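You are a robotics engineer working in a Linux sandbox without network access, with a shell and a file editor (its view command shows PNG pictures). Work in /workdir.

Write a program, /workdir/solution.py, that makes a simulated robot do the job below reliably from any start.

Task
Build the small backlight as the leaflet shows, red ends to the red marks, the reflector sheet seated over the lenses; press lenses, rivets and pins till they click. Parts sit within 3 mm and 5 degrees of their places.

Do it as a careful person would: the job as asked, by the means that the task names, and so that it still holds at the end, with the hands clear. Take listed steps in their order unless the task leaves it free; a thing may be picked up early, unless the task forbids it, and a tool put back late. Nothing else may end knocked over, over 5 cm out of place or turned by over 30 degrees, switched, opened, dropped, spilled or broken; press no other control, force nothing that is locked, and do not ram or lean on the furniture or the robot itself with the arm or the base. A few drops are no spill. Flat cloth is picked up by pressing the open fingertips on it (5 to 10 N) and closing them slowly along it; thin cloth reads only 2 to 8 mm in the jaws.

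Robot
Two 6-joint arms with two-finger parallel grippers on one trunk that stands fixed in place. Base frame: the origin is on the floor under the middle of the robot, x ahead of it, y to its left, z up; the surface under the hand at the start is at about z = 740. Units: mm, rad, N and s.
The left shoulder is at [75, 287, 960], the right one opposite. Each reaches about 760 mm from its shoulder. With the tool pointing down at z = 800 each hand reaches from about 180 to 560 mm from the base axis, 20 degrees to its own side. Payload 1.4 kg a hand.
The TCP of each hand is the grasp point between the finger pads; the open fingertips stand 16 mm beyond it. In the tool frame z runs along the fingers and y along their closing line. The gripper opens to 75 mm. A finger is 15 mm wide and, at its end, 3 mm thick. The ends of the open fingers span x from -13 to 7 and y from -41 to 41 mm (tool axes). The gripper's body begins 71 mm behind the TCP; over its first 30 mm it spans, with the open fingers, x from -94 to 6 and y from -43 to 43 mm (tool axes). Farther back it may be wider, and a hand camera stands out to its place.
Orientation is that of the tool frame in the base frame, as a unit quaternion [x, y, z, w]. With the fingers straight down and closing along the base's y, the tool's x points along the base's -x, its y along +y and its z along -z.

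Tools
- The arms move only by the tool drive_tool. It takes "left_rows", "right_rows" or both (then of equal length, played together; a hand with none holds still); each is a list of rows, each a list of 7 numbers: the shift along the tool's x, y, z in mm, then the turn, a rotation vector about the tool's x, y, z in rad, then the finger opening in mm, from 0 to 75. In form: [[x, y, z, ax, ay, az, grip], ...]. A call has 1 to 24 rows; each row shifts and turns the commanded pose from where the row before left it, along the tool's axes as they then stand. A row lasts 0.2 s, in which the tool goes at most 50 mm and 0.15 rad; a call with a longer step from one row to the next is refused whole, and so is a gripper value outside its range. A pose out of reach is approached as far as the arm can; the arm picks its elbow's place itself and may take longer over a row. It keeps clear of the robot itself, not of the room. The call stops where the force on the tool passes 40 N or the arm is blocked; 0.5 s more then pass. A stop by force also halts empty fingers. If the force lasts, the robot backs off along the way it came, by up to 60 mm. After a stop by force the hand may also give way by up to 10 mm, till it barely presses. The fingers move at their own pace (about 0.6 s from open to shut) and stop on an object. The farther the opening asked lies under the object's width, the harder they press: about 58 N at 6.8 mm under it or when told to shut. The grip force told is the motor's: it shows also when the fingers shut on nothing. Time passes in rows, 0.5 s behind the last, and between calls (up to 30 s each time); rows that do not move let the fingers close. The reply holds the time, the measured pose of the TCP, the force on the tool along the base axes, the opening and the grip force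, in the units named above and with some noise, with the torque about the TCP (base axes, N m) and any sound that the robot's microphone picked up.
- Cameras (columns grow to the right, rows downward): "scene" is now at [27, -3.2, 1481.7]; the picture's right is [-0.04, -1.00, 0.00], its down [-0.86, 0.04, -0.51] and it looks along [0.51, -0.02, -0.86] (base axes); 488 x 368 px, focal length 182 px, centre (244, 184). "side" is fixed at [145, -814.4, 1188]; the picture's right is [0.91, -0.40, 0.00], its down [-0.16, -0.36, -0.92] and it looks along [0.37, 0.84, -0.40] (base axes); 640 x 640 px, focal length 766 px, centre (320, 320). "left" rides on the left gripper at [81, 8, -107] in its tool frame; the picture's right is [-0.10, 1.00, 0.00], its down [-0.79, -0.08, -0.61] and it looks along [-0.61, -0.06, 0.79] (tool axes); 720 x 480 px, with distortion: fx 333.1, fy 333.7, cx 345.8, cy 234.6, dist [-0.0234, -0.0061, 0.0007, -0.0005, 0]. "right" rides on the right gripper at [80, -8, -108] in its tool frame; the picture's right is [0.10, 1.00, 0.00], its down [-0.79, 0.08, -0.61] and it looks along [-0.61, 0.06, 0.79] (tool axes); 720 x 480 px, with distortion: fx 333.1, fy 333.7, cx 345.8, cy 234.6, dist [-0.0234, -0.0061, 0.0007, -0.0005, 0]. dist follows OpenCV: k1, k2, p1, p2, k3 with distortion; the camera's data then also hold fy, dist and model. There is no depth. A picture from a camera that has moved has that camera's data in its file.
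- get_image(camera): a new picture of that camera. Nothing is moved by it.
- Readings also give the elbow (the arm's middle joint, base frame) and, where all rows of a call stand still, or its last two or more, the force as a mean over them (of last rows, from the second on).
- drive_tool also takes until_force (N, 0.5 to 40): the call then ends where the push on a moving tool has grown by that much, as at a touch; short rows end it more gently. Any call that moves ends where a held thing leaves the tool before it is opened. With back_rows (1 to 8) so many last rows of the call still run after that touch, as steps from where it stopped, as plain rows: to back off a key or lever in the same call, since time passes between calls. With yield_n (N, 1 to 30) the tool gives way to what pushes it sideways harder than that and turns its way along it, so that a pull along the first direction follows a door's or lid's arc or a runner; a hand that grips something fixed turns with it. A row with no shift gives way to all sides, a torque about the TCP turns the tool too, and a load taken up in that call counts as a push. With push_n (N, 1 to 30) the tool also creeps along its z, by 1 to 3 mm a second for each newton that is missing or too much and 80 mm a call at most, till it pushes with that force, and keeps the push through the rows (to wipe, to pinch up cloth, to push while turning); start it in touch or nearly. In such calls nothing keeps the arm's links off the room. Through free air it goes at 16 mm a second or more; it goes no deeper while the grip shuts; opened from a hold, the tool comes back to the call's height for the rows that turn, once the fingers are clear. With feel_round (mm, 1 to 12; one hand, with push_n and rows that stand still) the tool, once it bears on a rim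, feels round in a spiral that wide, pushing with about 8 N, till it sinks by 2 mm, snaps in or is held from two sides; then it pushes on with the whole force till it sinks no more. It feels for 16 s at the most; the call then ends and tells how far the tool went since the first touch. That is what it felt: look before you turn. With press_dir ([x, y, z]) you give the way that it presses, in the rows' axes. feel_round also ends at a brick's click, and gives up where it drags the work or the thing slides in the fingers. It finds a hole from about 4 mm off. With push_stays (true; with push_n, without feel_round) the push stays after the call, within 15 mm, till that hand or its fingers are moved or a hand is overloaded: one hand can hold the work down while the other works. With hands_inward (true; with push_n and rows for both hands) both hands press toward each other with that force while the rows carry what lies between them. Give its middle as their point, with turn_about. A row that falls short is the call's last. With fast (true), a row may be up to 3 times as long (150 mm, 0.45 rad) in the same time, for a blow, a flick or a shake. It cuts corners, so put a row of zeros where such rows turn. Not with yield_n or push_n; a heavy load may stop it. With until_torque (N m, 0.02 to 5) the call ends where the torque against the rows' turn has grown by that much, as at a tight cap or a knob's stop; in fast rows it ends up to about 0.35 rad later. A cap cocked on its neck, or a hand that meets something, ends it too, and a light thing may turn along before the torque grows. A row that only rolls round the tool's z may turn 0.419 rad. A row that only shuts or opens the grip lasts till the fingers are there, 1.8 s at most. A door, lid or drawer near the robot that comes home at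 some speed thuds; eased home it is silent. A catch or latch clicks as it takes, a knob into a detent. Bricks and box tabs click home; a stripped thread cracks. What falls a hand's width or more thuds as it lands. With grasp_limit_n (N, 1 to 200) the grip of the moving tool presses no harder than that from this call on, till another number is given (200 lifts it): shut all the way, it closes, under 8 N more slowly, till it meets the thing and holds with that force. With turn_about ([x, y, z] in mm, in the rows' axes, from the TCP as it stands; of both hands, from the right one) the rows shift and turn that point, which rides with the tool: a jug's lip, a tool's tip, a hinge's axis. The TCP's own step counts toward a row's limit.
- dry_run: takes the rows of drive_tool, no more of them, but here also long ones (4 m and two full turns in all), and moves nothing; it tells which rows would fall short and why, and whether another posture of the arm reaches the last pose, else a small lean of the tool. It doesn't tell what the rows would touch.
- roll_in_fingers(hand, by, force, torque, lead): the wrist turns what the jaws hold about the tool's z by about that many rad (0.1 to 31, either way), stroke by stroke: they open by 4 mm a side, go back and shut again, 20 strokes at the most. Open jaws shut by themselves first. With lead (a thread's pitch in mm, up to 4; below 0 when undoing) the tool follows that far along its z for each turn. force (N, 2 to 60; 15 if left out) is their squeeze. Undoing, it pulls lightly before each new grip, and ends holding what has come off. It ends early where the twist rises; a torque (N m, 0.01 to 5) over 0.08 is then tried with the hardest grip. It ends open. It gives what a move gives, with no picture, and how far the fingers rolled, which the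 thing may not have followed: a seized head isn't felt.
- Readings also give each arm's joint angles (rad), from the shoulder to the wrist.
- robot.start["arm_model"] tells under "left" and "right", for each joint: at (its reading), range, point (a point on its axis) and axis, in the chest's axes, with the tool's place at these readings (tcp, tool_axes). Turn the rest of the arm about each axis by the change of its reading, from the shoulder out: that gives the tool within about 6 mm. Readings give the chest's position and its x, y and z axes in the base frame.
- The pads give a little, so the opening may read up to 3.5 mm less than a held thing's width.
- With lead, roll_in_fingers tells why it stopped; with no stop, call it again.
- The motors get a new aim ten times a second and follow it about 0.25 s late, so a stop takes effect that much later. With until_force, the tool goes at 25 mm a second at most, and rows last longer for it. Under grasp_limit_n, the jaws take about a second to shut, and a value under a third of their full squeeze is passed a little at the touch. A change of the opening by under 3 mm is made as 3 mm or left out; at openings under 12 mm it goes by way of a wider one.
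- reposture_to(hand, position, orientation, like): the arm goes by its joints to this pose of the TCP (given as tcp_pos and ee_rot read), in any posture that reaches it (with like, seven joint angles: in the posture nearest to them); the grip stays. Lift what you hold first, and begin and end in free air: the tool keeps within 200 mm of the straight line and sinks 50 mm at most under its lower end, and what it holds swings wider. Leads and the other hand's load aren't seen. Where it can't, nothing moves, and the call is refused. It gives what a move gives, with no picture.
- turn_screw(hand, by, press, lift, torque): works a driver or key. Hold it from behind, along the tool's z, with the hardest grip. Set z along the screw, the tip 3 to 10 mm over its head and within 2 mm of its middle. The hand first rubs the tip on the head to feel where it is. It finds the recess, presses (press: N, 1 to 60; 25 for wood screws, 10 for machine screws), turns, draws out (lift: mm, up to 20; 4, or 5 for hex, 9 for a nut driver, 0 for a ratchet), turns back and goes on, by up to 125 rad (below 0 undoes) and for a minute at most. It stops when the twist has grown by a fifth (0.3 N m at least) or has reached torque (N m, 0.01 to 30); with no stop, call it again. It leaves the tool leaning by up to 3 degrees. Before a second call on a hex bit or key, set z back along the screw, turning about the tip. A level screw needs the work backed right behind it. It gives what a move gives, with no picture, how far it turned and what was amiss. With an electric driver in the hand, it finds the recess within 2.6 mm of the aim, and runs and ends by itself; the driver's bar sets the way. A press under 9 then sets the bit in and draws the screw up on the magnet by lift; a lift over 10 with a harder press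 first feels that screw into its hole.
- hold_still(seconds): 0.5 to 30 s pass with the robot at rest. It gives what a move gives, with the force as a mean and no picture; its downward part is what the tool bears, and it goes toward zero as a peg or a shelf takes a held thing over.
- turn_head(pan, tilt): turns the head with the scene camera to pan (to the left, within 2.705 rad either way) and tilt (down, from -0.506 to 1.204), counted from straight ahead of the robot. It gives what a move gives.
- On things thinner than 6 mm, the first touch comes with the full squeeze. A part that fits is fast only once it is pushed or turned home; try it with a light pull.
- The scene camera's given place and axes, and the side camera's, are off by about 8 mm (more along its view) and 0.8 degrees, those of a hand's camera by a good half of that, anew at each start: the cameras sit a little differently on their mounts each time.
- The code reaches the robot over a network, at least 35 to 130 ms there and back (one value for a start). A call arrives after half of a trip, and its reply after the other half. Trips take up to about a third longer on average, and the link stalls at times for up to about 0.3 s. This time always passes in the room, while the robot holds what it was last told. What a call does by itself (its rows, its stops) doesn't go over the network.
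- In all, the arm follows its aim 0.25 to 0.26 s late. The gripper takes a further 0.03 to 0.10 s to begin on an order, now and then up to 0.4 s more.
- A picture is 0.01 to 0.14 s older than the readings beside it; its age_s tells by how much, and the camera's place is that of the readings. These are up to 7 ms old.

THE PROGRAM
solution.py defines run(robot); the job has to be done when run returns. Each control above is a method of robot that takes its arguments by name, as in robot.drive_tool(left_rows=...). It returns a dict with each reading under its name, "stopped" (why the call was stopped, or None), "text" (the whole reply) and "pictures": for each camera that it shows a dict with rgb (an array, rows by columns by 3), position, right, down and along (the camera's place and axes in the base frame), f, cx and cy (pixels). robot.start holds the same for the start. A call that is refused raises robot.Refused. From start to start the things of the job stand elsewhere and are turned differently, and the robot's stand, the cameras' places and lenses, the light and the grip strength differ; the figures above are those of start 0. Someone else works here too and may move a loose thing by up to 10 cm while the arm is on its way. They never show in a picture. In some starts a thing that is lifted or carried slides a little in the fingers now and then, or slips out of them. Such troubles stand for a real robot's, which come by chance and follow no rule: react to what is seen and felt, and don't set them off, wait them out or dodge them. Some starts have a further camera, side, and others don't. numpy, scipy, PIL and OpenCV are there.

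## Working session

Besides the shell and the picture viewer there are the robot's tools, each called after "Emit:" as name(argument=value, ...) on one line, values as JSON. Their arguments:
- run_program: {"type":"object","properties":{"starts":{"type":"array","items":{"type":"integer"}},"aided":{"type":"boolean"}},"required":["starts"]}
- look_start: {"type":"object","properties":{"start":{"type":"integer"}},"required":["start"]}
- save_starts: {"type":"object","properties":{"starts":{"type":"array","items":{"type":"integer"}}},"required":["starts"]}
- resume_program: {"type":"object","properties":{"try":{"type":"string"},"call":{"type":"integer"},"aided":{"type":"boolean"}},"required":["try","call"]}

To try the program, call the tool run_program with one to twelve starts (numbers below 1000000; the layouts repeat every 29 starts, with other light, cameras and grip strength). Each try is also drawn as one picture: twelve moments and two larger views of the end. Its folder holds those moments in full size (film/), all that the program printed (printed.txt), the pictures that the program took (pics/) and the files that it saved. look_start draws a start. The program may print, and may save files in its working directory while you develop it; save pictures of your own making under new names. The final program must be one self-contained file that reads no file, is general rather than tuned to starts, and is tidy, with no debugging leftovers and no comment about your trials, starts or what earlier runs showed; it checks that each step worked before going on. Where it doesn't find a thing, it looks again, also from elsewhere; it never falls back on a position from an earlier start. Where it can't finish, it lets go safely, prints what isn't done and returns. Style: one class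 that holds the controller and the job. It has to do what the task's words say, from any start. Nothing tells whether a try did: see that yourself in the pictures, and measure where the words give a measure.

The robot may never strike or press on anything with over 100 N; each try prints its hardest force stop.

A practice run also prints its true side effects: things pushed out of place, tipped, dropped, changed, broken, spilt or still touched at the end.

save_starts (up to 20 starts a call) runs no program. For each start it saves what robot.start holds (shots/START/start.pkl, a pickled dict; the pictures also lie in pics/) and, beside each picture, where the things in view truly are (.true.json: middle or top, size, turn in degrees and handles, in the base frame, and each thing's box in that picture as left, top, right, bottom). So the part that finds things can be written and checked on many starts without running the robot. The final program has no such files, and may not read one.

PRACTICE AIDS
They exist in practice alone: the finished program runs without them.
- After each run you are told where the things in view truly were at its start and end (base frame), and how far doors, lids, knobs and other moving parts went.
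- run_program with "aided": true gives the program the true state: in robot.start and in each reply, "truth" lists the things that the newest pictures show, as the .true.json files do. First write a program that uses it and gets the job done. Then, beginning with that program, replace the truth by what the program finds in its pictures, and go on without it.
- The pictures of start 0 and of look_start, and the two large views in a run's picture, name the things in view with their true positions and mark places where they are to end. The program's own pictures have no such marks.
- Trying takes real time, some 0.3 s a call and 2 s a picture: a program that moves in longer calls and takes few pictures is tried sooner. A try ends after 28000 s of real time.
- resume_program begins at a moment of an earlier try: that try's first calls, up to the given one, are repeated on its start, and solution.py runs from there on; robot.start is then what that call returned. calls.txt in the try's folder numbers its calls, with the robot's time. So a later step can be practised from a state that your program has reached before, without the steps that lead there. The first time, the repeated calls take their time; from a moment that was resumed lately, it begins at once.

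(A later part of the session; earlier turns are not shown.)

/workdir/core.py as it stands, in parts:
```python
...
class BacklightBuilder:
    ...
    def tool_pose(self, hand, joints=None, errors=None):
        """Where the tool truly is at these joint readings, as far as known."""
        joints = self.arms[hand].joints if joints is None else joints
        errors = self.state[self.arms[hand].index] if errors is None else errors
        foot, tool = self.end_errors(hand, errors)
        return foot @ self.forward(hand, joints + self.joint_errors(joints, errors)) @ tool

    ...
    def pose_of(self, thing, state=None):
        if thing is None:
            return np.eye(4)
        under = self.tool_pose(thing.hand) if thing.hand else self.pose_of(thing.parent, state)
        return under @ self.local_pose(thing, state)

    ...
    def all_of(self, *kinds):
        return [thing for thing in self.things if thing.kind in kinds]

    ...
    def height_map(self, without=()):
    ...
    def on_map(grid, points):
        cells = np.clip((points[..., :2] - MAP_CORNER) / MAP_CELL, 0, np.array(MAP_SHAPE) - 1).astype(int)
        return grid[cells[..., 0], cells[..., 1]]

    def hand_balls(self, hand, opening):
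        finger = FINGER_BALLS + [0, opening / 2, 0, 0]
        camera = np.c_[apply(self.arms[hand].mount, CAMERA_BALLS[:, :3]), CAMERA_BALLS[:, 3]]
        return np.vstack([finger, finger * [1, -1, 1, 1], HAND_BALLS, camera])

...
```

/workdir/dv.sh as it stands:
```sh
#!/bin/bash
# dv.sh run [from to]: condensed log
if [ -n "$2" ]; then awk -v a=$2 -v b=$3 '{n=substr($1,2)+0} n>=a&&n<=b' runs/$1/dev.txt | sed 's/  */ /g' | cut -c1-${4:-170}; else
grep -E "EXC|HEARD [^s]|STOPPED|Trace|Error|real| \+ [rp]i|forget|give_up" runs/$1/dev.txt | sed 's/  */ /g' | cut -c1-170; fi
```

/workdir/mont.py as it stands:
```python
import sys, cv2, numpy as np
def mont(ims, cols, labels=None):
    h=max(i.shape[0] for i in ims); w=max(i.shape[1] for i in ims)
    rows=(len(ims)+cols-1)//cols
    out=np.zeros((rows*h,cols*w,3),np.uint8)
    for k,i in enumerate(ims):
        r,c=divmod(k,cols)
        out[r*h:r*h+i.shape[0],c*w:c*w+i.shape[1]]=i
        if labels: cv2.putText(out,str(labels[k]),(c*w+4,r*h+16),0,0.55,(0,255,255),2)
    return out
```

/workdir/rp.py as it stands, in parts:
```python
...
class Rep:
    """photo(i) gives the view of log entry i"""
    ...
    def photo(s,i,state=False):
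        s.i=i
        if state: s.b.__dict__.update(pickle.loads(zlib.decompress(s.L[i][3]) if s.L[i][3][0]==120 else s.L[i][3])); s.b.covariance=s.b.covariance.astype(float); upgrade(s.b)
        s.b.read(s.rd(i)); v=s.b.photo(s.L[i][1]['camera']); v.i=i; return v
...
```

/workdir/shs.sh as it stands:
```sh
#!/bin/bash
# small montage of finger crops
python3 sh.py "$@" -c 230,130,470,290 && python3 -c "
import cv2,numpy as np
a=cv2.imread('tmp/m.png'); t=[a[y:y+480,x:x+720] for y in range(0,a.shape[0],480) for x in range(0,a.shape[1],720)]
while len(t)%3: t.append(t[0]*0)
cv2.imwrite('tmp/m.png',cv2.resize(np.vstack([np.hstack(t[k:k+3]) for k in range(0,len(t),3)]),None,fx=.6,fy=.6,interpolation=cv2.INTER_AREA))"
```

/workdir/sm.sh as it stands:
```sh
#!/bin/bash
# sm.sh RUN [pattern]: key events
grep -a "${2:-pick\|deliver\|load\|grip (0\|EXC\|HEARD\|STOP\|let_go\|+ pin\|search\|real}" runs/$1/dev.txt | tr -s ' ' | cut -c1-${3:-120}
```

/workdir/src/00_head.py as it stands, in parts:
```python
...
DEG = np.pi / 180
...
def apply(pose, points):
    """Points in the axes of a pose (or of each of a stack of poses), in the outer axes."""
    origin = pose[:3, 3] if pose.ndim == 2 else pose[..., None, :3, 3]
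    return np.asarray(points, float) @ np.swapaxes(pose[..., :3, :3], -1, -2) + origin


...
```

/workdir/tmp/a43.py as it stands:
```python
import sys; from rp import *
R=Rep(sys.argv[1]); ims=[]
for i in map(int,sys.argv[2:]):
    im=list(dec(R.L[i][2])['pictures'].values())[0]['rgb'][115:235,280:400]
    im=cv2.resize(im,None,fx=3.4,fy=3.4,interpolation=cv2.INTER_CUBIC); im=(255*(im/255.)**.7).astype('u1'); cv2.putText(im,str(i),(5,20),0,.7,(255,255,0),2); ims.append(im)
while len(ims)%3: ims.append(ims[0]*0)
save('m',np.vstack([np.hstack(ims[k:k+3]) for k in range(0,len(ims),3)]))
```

```bash
cd /workdir; for r in runs/044_*; do echo $r; ./sm.sh $(basename $r) "pick\|grip (0\|EXC\|HEARD\|real\|Error" 130; done
```

```text
runs/044_start33
[64 182s] pick right pin#27[ 786.6 -323. 740. ]y-0t0 cost25.7 lean61 -> [363. 219. 740.]
[79 210s] grip (0, 20) 4.6 [ 793.7 -323.1 768.3]
[88 229s] pick left pin#27[437. -79. 765.]y-20t0 cost0.5 lean24 -> (-125.0, 0.0, 3.5)
[96 247s] grip (0, 50) 12.5 [441.1 -80.7 779.3]
[107 262s] HEARD snap
[111 267s] pick right rivet#22[ 766.2 -123.2 740. ]y0t0 cost32.9 lean62 -> [359. 221. 740.]
[128 294s] grip (0, 20) 0.0 [ 769.4 -118.5 751.5]
[129 295s] EXC RuntimeError('the rivet did not come into the jaws')
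[130 296s] real 523 cpu 89
runs/044_start42
[55 157s] pick right pin#27[ 778.2 -281.3 740. ]y-1t0 cost28.1 lean64 -> [ 65. -75. 3.]
[70 182s] grip (0, 20) 2.9 [ 783. -279.4 769.2]
[83 203s] pick right pin#27[ 529.9 -280.5 743. ]y-0t0 cost0.6 lean24 -> (-125.0, 0.0, 3.5)
[89 212s] grip (0, 50) 12.2 [ 532.6 -280.5 756.6]
[100 228s] HEARD snap
[104 232s] pick right pin#29[ 765.9 -121.1 740. ]y1t0 cost34.6 lean68 -> [ 65. -75. 3.]
[119 252s] grip (0, 20) 0.8 [ 768.9 -115.5 769.9]
[130 271s] pick right pin#29[ 530.2 -280.4 743. ]y-20t0 cost1.1 lean32 -> (-69.0, 0.0, 3.5)
[138 282s] grip (0, 50) 12.4 [ 533.5 -280.3 757. ]
[151 300s] HEARD snap
[155 304s] real 564 cpu 85
runs/044_start54
[82 235s] pick right rivet#22[ 771.8 -182.6 740. ]y-1t0 cost33.8 lean62 -> [333. 269. 740.]
[97 267s] grip (0, 20) 14.3 [ 778.2 -179.3 752.7]
[106 287s] pick left rivet#22[ 373. -123. 765.]y-40t0 cost0.5 lean20 -> (-70.0, -59.0, 3.5)
[114 306s] grip (0, 50) 12.4 [ 377.9 -124. 777.6]
[126 323s] HEARD snap
[130 327s] real 547 cpu 106
runs/044_start57
[56 160s] pick right pin#28[744.6 -5.8 740. ]y2t0 cost32.7 lean65 -> [339. 265. 740.]
[74 185s] grip (0, 20) 2.5 [747.4 -0.2 767.7]
[87 204s] pick left pin#28[ 481.2 -178.3 743. ]y0t0 cost2.5 lean40 -> (-125.0, 0.0, 3.5)
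[95 223s] grip (0, 50) 12.2 [ 482.6 -181.6 757.2]
[115 248s] HEARD snap
[119 252s] real 456 cpu 73
runs/044_start71
[55 153s] pick right pin#27[ 778.3 -278.6 740. ]y-0t0 cost27.4 lean64 -> [ 65. -75. 3.]
[68 176s] grip (0, 20) 2.6 [ 784.6 -275.9 768.9]
[79 195s] pick right pin#27[ 530.3 -279.4 743. ]y0t0 cost0.6 lean28 -> (-125.0, 0.0, 3.5)
[85 205s] grip (0, 50) 12.2 [ 548.2 -278.7 757. ]
[170 316s] pick right pin#27[ 530.5 -279.1 743. ]y0t0 cost0.9 lean24 -> (-125.0, 0.0, 3.5)
[177 325s] grip (0, 50) 12.2 [ 537.9 -276.8 756.8]
[180 330s] EXC RuntimeError('the pin has turned in the fingers')
[188 346s] pick right pin#27[342.5 -34.5 747. ]y135t90 cost22.1 lean60 -> [ 451. -171. 765.]
[194 356s] grip (0, 50) 12.2 [336.8 -27.5 744.7]
[203 373s] pick right pin#27[ 481. -121. 765.]y-20t0 cost0.9 lean24 -> (-125.0, 0.0, 3.5)
[209 382s] grip (0, 50) 12.4 [ 482.8 -118.8 778.5]
[218 395s] HEARD snap
[222 399s] pick right pin#28[ 764.6 -119.2 740. ]y-3t0 cost36.5 lean70 -> [105. -75. 3.]
[255 443s] EXC RuntimeError('the fingers do not get round the pin')
[256 445s] pick right pin#28[ 764.8 -119.5 740.3]y-2t0 cost36.5 lean70 -> [105. -75. 3.]
[287 485s] EXC RuntimeError('the fingers do not get round the pin')
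[288 487s] pick right pin#28[ 765. -119.6 740.3]y-4t0 cost36.9 lean66 -> [ 65. -75. 3.]
[296 501s] EXC RuntimeError('the pin is not where it was')
[296 501s] real 1261 cpu 111
runs/044_start83
[61 181s] pick right rivet#22[ 772.8 -182.9 740. ]y0t0 cost36.0 lean62 -> [281. 289. 740.]
[81 212s] grip (0, 20) 14.3 [ 778.2 -178.8 753.3]
[90 231s] pick left rivet#22[ 381. -123. 765.]y-40t0 cost0.6 lean24 -> (-70.0, -59.0, 3.5)
[98 249s] grip (0, 50) 12.3 [ 383.5 -125.9 778.7]
[108 262s] HEARD snap
[112 266s] real 453 cpu 96
```

```bash
cd /workdir && ./dv.sh 044_start33 111 130 150; echo; ./dv.sh 044_start71 68 110 170
```

```text
[111 267s] mv [498.2 310.3 791.9] miss [ 0.5 -1. -2. ] F [ 0.16 0.35 -1.5 ] w 23.4
[111 267s] pick right rivet#22[ 766.2 -123.2 740. ]y0t0 cost32.9 lean62 -> [359. 221. 740.]
[114 278s] look right ('rivet', True) pin#28:48/0.36/d0.7 pin#29:69/0.35/d0.7 rivet#22:73/0.37/d0.1
[115 280s] mv [ 755.3 -128.5 762.3] miss [ 0.5 -0.3 0.6] F [-7.09 -1.06 2.24] w 22.6
[116 280s] look right ('rivet', True) rivet#22:73/0.37/d1.2
[117 282s] mv [ 760.8 -124.7 758.8] miss [1.1 0. 2. ] F [-5.97 -1.57 1.98] w 22.6
[118 283s] mv [ 760.8 -124.7 758.8] miss [-0.4 -0.7 -1.8] F [ 2.38 0.07 -0.48] w 22.6
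[119 284s] mv [ 760.8 -124.7 758.8] miss [-0.4 0.5 -0.9] F [ 3.55 0.96 -1.33] w 22.6
[120 284s] look right ('rivet', True) rivet#22:74/0.40/d1.4
[121 286s] mv [ 765.5 -121.2 755.8] miss [ 0.9 -0.1 3.3] F [-6.25 -1.67 1.98] w 22.6
[122 287s] mv [ 765.5 -121.2 755.8] miss [ 0.7 -0.6 -0.2] F [-6.07 -1.21 2.19] w 22.6
[123 287s] look right ('rivet', False)
[124 289s] mv [ 769.8 -118.1 753. ] miss [ 0. -0. 1.1] F [-6.04 -1.74 1.94] w 22.6
[125 290s] mv [ 769.8 -118.1 753. ] miss [ 0.9 -0.2 0.4] F [-6.17 -1.51 1.86] w 22.6
[126 290s] look right ('rivet', False)
[127 292s] mv [ 769.8 -118.1 753. ] miss [ 0.8 -0.2 0.3] F [1.07 0.02 0.24] w 22.6
[128 294s] grip (0, 20) 0.0 [ 769.4 -118.5 751.5]
[129 295s] grip (26,) 25.9 [ 771.1 -118.8 754.3]
[129 295s] EXC RuntimeError('the rivet did not come into the jaws')
[129 295s] withdraw
[130 296s] mv [ 747.4 -104.8 789.3] miss [-1.4 -0.3 -3.2] F [ 6.04 1.65 -2.06] w 25.9
[130 296s] forget rivet#22[ 766.4 -123.2 739.9]y-0t0
[130 296s] real 523 cpu 89

[68 176s] grip (0, 20) 2.6 [ 784.6 -275.9 768.9]
[69 178s] mv [ 784.6 -275.9 808.9] miss [-0.5 0.4 -2.7] F [ 2.98 -0.04 -1.54] w 2.6
[70 178s] look right pin#26:70/0.60/d1.6 pin#28:76/0.34/d0.1
[70 178s] load w 2.6 [0. 0. 0. 0. 0. 0.]
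[70 178s] deliver right pin#27[ 785.4 -291.7 780. ]y1t31 cost8.9 lean60 -> [ 25. -75. 3.]
[72 186s] look right ('board', True) pin#26:68/0.34/d3.9 board#11:4/0.12/d0.7
[72 186s] load w 2.6 [ 2.02 0.64 0.49 -1.97 4.06 4.16] pin#27:64/0.42/d4.3
[73 188s] mv [ 535.9 -276.8 788.2] miss [-0.1 0.7 1. ] F [0.4 0.01 1.56] w 2.6
[74 188s] look right lens#19:52/0.46/d1.3 lens#20:57/0.11/d0.8 lens#21:62/0.19/d0.8
[74 188s] load w 2.6 [ 2.01 0.18 1.65 -2.69 4.81 5.21] pin#27:57/0.30/d0.8
[75 191s] mv [ 534.7 -276.9 786.7] miss [-0.2 -0.4 0.6] F [ 0.4 -0.23 1. ] w 2.6
[76 192s] mv [ 534.7 -276.9 776.7] miss [3.1 0.2 5.2] F [-2.12 0.08 4.65] w 2.6
[77 193s] mv [ 534.7 -276.9 774.7] miss [4.5 0.9 6.7] F [-2.5 0. 7.2] w 2.6
[77 193s] let_go right [ 25. -75. 3.] board#11[ 505.2 -204.4 740. ]y0t0
[78 194s] grip (23,) 23.5 [ 534.2 -276.4 773.3]
[79 195s] mv [ 533.3 -274.8 808.3] miss [-1.9 -0.3 -4.6] F [ 1.47 -0.2 -1.84] w 23.5
[79 195s] pick right pin#27[ 530.3 -279.4 743. ]y0t0 cost0.6 lean28 -> (-125.0, 0.0, 3.5)
[81 198s] look right ('pin', True) board#11:5/0.06/d1.6 strip#13:4/0.27/d0.5 lens#20:93/0.21/d0.1 lens#21:88/0.18/d0.1 rivet#24:72/0.40/d1.0 pin#29:71/0.39/d0.7 pin#27:81
[82 201s] mv [ 548.3 -279.4 759.3] miss [-0.4 -0.5 -0.1] F [-4.11 -0.15 0.78] w 26.5
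[83 201s] look right ('pin', False) board#11:4/0.21/d0.2 strip#13:3/0.41/d0.3 lens#20:86/0.21/d0.1 lens#21:77/0.20/d0.1 rivet#24:47/0.54/d0.3 pin#26:67/0.26/d0.2
[84 204s] mv [ 548.3 -279.3 756.8] miss [-0. 0.7 0.3] F [-2.9 -0.3 0.89] w 26.5
[85 205s] grip (0, 50) 12.2 [ 548.2 -278.7 757. ]
[86 206s] mv [ 548.2 -278.7 797. ] miss [-0.2 0.3 -2.1] F [ 0.27 -0.22 -1.95] w 12.2
[86 206s] deliver right pin#27[ 545.6 -278.4 781. ]y0t0 cost0.2 lean28 -> (-125.0, 0.0, 3.5)
[88 210s] look right ('pan', True) pan#9:5/0.18/d1.2
[88 210s] load w 12.2 [-0.55 1.2 -1.37 0.32 0.53 0.02] pin#27:43/0.52/d1.9
[89 212s] mv [444.3 79.2 770. ] miss [-0.2 -0.9 0.4] F [-0.28 -0.19 1.59] w 12.2
[90 212s] look right pan#9:3/0.04/d0.1
[90 212s] load w 12.2 [-0.78 1.15 -0.7 0.73 1.77 -0.23] pin#27:42/0.57/d0.5
[90 212s] press_home right 
[91 214s] mv [443.9 78.9 768.5] miss [-0.2 -0.8 -2.8] F [ 2.43 3.14 -1.07] w 12.2
[92 215s] mv [443.9 78.9 768.5] miss [ 0.2 -0.1 -0.6] F [ 2.6 2.34 -0.84] w 12.2
[93 216s] mv [443.9 78.9 764.5] miss [1. 0.4 2. ] F [-1.41 -0.87 0.73] w 12.2
[94 217s] mv [443.9 78.9 764.5] miss [-0. -0.2 0.7] F [0.23 0.49 0.54] w 12.2
[95 219s] mv [443.9 78.9 759.5] miss [-0.5 0.3 0.1] F [-0.8 0.5 1.6] w 12.2
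[96 220s] mv [443.9 78.9 754.5] miss [-0.5 0. 1.9] F [-1.3 -1. 5.9] w 12.2
[97 221s] mv [443.9 78.9 754.5] miss [-1.7 -0.4 -0.4] F [-2.1 -2.7 16.5] w 12.2
[98 222s] mv [443.9 78.9 754.5] miss [-1.1 -1. -1.6] F [-5.4 -5. 21.3] w 12.2
[99 223s] mv [443.9 78.9 754.5] miss [0.3 0.7 1.7] F [-4.5 -4.7 3.9] w 12.2
[100 224s] mv [444.9 79.9 768.5] miss [-0.1 -0.1 -3.2] F [ 0.13 0.13 -1.65] w 12.2
[101 226s] mv [444.9 79.9 768.5] miss [ 0.4 -0. 0.3] F [ 1.35 1.72 -1.34] w 12.2
[102 226s] look right pan#9:3/0.05/d1.0
[102 226s] load w 12.2 [-1.44 1.25 0.16 1.07 3.01 -0.42] pin#27:42/0.68/d0.8
[103 228s] mv [444.3 79.2 764.9] miss [-0.7 -1.1 -0.8] F [ 3.67 3.66 -1.67] w 12.2
[104 229s] mv [444.3 79.2 764.9] miss [0.5 1.1 1.4] F [-2.7 -2.27 0.47] w 12.2
[105 230s] mv [444.3 79.2 764.9] miss [-0.2 -0.1 -0.5] F [0.5 0.87 0.5 ] w 12.2
[106 231s] mv [444.3 79.2 759.9] miss [1. 0.1 1. ] F [-1.8 -1.7 1.1] w 12.2
[107 232s] mv [444.3 79.2 754.9] miss [-0.2 0.2 1.4] F [-1.7 -0.4 2.1] w 12.2
[108 234s] mv [444.3 79.2 751.9] miss [-0.3 0.1 3.9] F [-1.1 -2. 5.8] w 12.2
[109 235s] mv [444.3 79.2 751.9] miss [-1.8 0. 1.5] F [-3. -2.8 16.5] w 12.2
[110 236s] mv [444.3 79.2 751.9] miss [-1.5 -1.4 -0.1] F [-3.5 -3.4 24.5] w 12.2
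```

```bash
cd /workdir && ./dv.sh 044_start71 222 258 130; PYTHONPATH=$PYTHONPATH:. python3 tmp/a43.py 044_start71 74 83 88 && cp tmp/m.png tmp/m1.png && ./shs.sh 044_start33 116 120 123 && python3 -c "
import cv2,numpy as np
a=cv2.imread('tmp/m1.png');b=cv2.imread('tmp/m.png');cv2.imwrite('tmp/m.png',np.vstack([cv2.resize(a,(1296,432)),b[:288]]))"
```

```text
[222 399s] mv [442.6 80.4 792.4] miss [ 0.6 1.3 -2.2] F [ 0.47 1.12 -1.89] w 23.5
[222 399s] pick right pin#28[ 764.6 -119.2 740. ]y-3t0 cost36.5 lean70 -> [105. -75. 3.]
[224 404s] look right ('pin', True) rivet#24:75/0.40/d0.8 rivet#25:76/0.49/d0.9 pin#29:64/0.41/d0.5 pin#28:76/0.46/d0.3
[225 407s] mv [ 751.8 -124.1 776.3] miss [-0.1 0.6 1.3] F [-6.05 -1.59 2.36] w 14.5
[226 408s] mv [ 751.8 -124.1 776.3] miss [0.8 0.9 0.8] F [-4.34 -1.33 1.74] w 14.5
[227 409s] mv [ 751.8 -124.1 776.3] miss [ 0.9 -0.2 1.1] F [2.52 0.97 0.94] w 14.5
[228 410s] mv [ 751.8 -124.1 776.3] miss [ 0.9 -0.2 1.2] F [1.99 0.48 0.63] w 14.5
[229 410s] look right ('pin', True) rivet#24:52/0.43/d0.1 rivet#25:66/0.33/d0.2 pin#28:71/0.41/d0.7
[230 412s] mv [ 757. -121.4 774.3] miss [ 0.7 -1.1 1.7] F [-6.14 -2.02 3.45] w 14.5
[231 414s] mv [ 757. -121.4 774.3] miss [ 1.2 -0.8 1.6] F [-5.31 -1.99 3.27] w 14.5
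[232 415s] mv [ 757. -121.4 774.3] miss [ 0.9 -0.4 1.5] F [-4.02 -1.14 2.33] w 14.5
[233 416s] mv [ 757. -121.4 774.3] miss [ 1. -0.9 1.4] F [-2.73 -0.27 4.26] w 14.5
[234 416s] look right ('pin', True) rivet#24:68/0.41/d1.0 rivet#25:69/0.31/d0.4 pin#28:62/0.32/d0.7
[235 418s] mv [ 762.7 -118.1 771.9] miss [ 2.7 -2.9 5. ] F [-4.28 -0.8 5.53] w 14.5
[236 420s] mv [ 762.7 -118.1 771.9] miss [ 2.3 -1.9 4.7] F [-4.42 -0.53 6.46] w 14.5
[237 421s] mv [ 762.7 -118.1 771.9] miss [ 2.8 -2.4 3.7] F [-7.83 -1.05 7.89] w 14.5
[238 422s] mv [ 762.7 -118.1 771.9] miss [ 2.4 -1.2 3.7] F [-4.23 -0.33 8.11] w 14.5
[239 422s] look right ('pin', True) rivet#24:44/0.39/d1.8 rivet#25:60/0.50/d0.7 pin#28:63/0.49/d0.4
[240 424s] mv [ 767.7 -115.2 769.8] miss [ 1.9 -3.7 5.2] F [-9.2 -1.14 10.66] w 14.5
[241 426s] mv [ 767.7 -115.2 769.8] miss [ 3.7 -3.2 4.6] F [-9.61 -1.64 11.24] w 14.5
[242 427s] mv [ 767.7 -115.2 769.8] miss [ 3.8 -3.6 5.2] F [-5.37 -0.02 11.48] w 14.5
[243 428s] mv [ 767.7 -115.2 769.8] miss [ 3.7 -3.9 5.9] F [-3.32 0.47 12.03] w 14.5
[244 428s] look right ('pin', True) rivet#24:49/0.34/d1.7 pin#28:50/0.35/d1.3
[245 430s] mv [ 767.9 -115. 769.7] miss [ 3. -1.1 5.2] F [-9.49 0.15 12.6 ] w 14.5
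[246 431s] mv [ 767.9 -115. 769.7] miss [ 3.4 -1.5 6.2] F [-6.27 1.52 13.36] w 14.5
[247 432s] mv [ 767.9 -115. 769.7] miss [ 3.7 -1.5 6.5] F [-8.52 1.3 14.07] w 14.5
[248 434s] mv [ 767.9 -115. 769.7] miss [ 3.7 -1.6 6.1] F [-9.47 1.48 14.6 ] w 14.5
[249 435s] mv [ 767.9 -115. 769.7] miss [ 3.5 -1.8 6.8] F [-6.35 2.18 14.48] w 14.5
[250 436s] mv [ 767.9 -115. 769.7] miss [ 3.6 -1.1 5.5] F [-11.7 0.58 16.45] w 14.5
[251 438s] mv [ 767.9 -115. 769.7] miss [ 3.4 -1.3 6. ] F [-3.86 1.79 13.54] w 14.5
[252 439s] mv [ 767.9 -115. 769.7] miss [ 3.4 -1.3 6. ] F [-3.78 1.75 14.21] w 14.5
[253 440s] mv [ 767.9 -115. 769.7] miss [ 3.3 -0.9 5.4] F [-7.49 0.11 14.45] w 14.5
[254 441s] mv [ 767.9 -115. 769.7] miss [ 3.2 -1.2 5.8] F [-3.75 1.71 14.12] w 14.5
[255 443s] mv [ 747.8 -127.1 778.4] miss [-0.2 13.4 5.2] F [5.68 3.55 3.94] w 14.5
[255 443s] EXC RuntimeError('the fingers do not get round the pin')
[255 443s] withdraw
[256 445s] mv [ 747.6 -113.7 818.6] miss [ -8.2 -4.6 -25. ] F [ 3.78 1.04 -1.85] w 14.5
[256 445s] pick right pin#28[ 764.8 -119.5 740.3]y-2t0 cost36.5 lean70 -> [105. -75. 3.]
[258 448s] look right ('pin', True) rivet#24:88/0.31/d1.3 rivet#25:70/0.45/d0.4 pin#29:89/0.68/d0.3 pin#28:79/0.47/d0.3
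```

View /workdir/tmp/m.png

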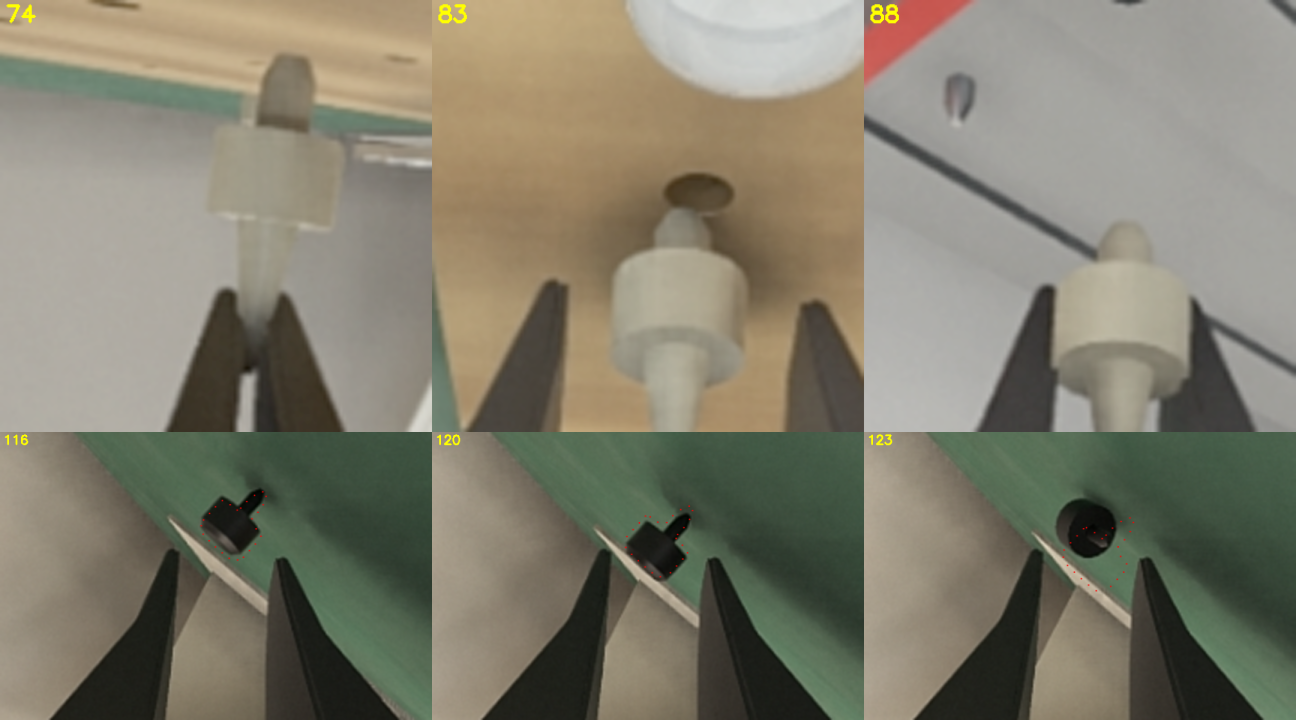

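```bash
cd /workdir/tmp && cat > a44.py <<'E'
from rp import *
for run,idx in (('044_start71',(224,229,234,239,244)),('044_start42',None),('043_start245',None)):
    R=Rep(run); b=R.b
    if idx is None: idx=[i for i in R.pics if (106<i<119 if '42' in run else 27<i<39)][-2:]
    for i in idx:
        R.photo(i,True); h='right'; T=b.tool_pose(h); balls=b.hand_balls(h,14); H=b.height_map(without=b.all_of('pin'))
        P=apply(T,balls[:,:3]); c=P[:,2]-balls[:,3]-b.on_map(H,P); o=np.argsort(c)[:3]
        print(run,i,'F',b.arms[h].force[2].round(1),'roll',(np.arcsin(T[2,1])/DEG).round(),'q',b.arms[h].joints)
        for k in o: print('   ',balls[k].round(),P[k].round(),c[k].round(1))
        Q=P[balls[:,2]<-70]; print('    lowest',Q[Q[:,2].argmin()].round(), 'board',b.pose_of(b.all_of('board')[0])[:2,3].round(), b.reading['right_elbow'])
E
PYTHONPATH=$PYTHONPATH:.:.. python3 a44.py; ls ../runs/044_start71/film | head -30
```

```text
044_start71 224 F 1.3 roll -38.0 q [ 0.2   1.19 -0.46 -1.88 -0.33 -0.81]
    [ 100.   -0. -114.    2.] [ 650. -262.  793.] 38.8
    [  94.    0. -105.    2.] [ 656. -253.  794.] 40.1
    [ 87.   1. -96.   2.] [ 662. -244.  795.] 41.4
    lowest [ 650. -262.  793.] board [ 505. -204.] [320.0, -248.0, 1057.2]
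044_start71 229 F 0.6 roll -38.0 q [ 0.21  1.34 -0.59 -1.92 -0.32 -0.8 ]
    [ 100.   -0. -114.    2.] [ 658. -254.  751.] -3.5
    [  94.    0. -105.    2.] [ 664. -245.  752.] -2.1
    [ 87.   1. -96.   2.] [ 670. -236.  753.] -0.7
    lowest [ 658. -254.  751.] board [ 505. -204.] [331.0, -242.9, 1019.9]
044_start71 234 F 4.3 roll -38.0 q [ 0.21  1.38 -0.65 -1.89 -0.29 -0.8 ]
    [ 100.   -0. -114.    2.] [ 661. -252.  750.] -4.3
    [  94.    0. -105.    2.] [ 667. -243.  751.] -2.9
    [  99.  -11. -114.    2.] [ 667. -257.  757.] 3.2
    lowest [ 661. -252.  750.] board [ 505. -204.] [333.0, -241.2, 1011.1]
044_start71 239 F 8.1 roll -39.0 q [ 0.21  1.42 -0.74 -1.85 -0.3  -0.81]
    [ 100.   -0. -114.    2.] [ 670. -249.  749.] -5.2
    [  94.    0. -105.    2.] [ 676. -240.  750.] 8.1
    [ 87.   1. -96.   2.] [ 682. -231.  751.] 9.5
    lowest [ 670. -249.  749.] board [ 505. -204.] [335.0, -240.0, 998.9]
044_start71 244 F 12.0 roll -40.0 q [ 0.21  1.46 -0.82 -1.81 -0.3  -0.82]
    [ 100.   -0. -114.    2.] [ 676. -250.  748.] 6.4
    [  94.    0. -105.    2.] [ 682. -241.  750.] 7.8
    [ 87.   1. -96.   2.] [ 688. -232.  751.] 9.1
    lowest [ 676. -250.  748.] board [ 505. -204.] [335.9, -240.2, 987.8]
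044_start42 115 F -0.0 roll -38.0 q [ 0.21  1.44 -0.8  -1.77 -0.35 -0.84]
    [ 109.   -1. -123.    2.] [ 670. -265.  748.] -6.0
    [ 102.   -0. -115.    2.] [ 675. -256.  749.] 7.1
    [  95.    0. -106.    2.] [ 681. -247.  750.] 8.2
    lowest [ 670. -265.  748.] board [ 505. -205.] [336.2, -243.0, 994.8]
044_start42 118 F 1.0 roll -38.0 q [ 0.2   1.49 -0.9  -1.72 -0.37 -0.85]
    [ 109.   -1. -123.    2.] [ 676. -264.  746.] 3.6
    [ 102.   -0. -115.    2.] [ 682. -254.  747.] 4.7
    [  95.    0. -106.    2.] [ 687. -245.  748.] 5.7
    lowest [ 676. -264.  746.] board [ 505. -205.] [336.9, -241.9, 982.2]
043_start245 35 F 2.2 roll -38.0 q [ 0.2   1.43 -0.79 -1.77 -0.38 -0.85]
    [ 101.    3. -120.    2.] [ 670. -259.  750.] -4.3
    [  94.    3. -112.    2.] [ 675. -250.  751.] 8.7
    [  87.    4. -103.    2.] [ 681. -240.  752.] 9.8
    lowest [ 670. -259.  750.] board [ 506. -205.] [335.9, -244.9, 995.9]
043_start245 38 F 1.2 roll -38.0 q [ 0.2   1.48 -0.88 -1.73 -0.38 -0.85]
    [ 101.    3. -120.    2.] [ 676. -256.  747.] 5.0
    [  94.    3. -112.    2.] [ 681. -247.  748.] 6.1
    [  87.    4. -103.    2.] [ 687. -237.  749.] 7.2
    lowest [ 676. -256.  747.] board [ 506. -205.] [337.1, -244.2, 983.1]
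00_0s.png
01_21s.png
02_43s.png
03_67s.png
04_105s.png
05_143s.png
06_172s.png
07_221s.png
08_276s.png
09_343s.png
10_408s.png
11_501s.png
```

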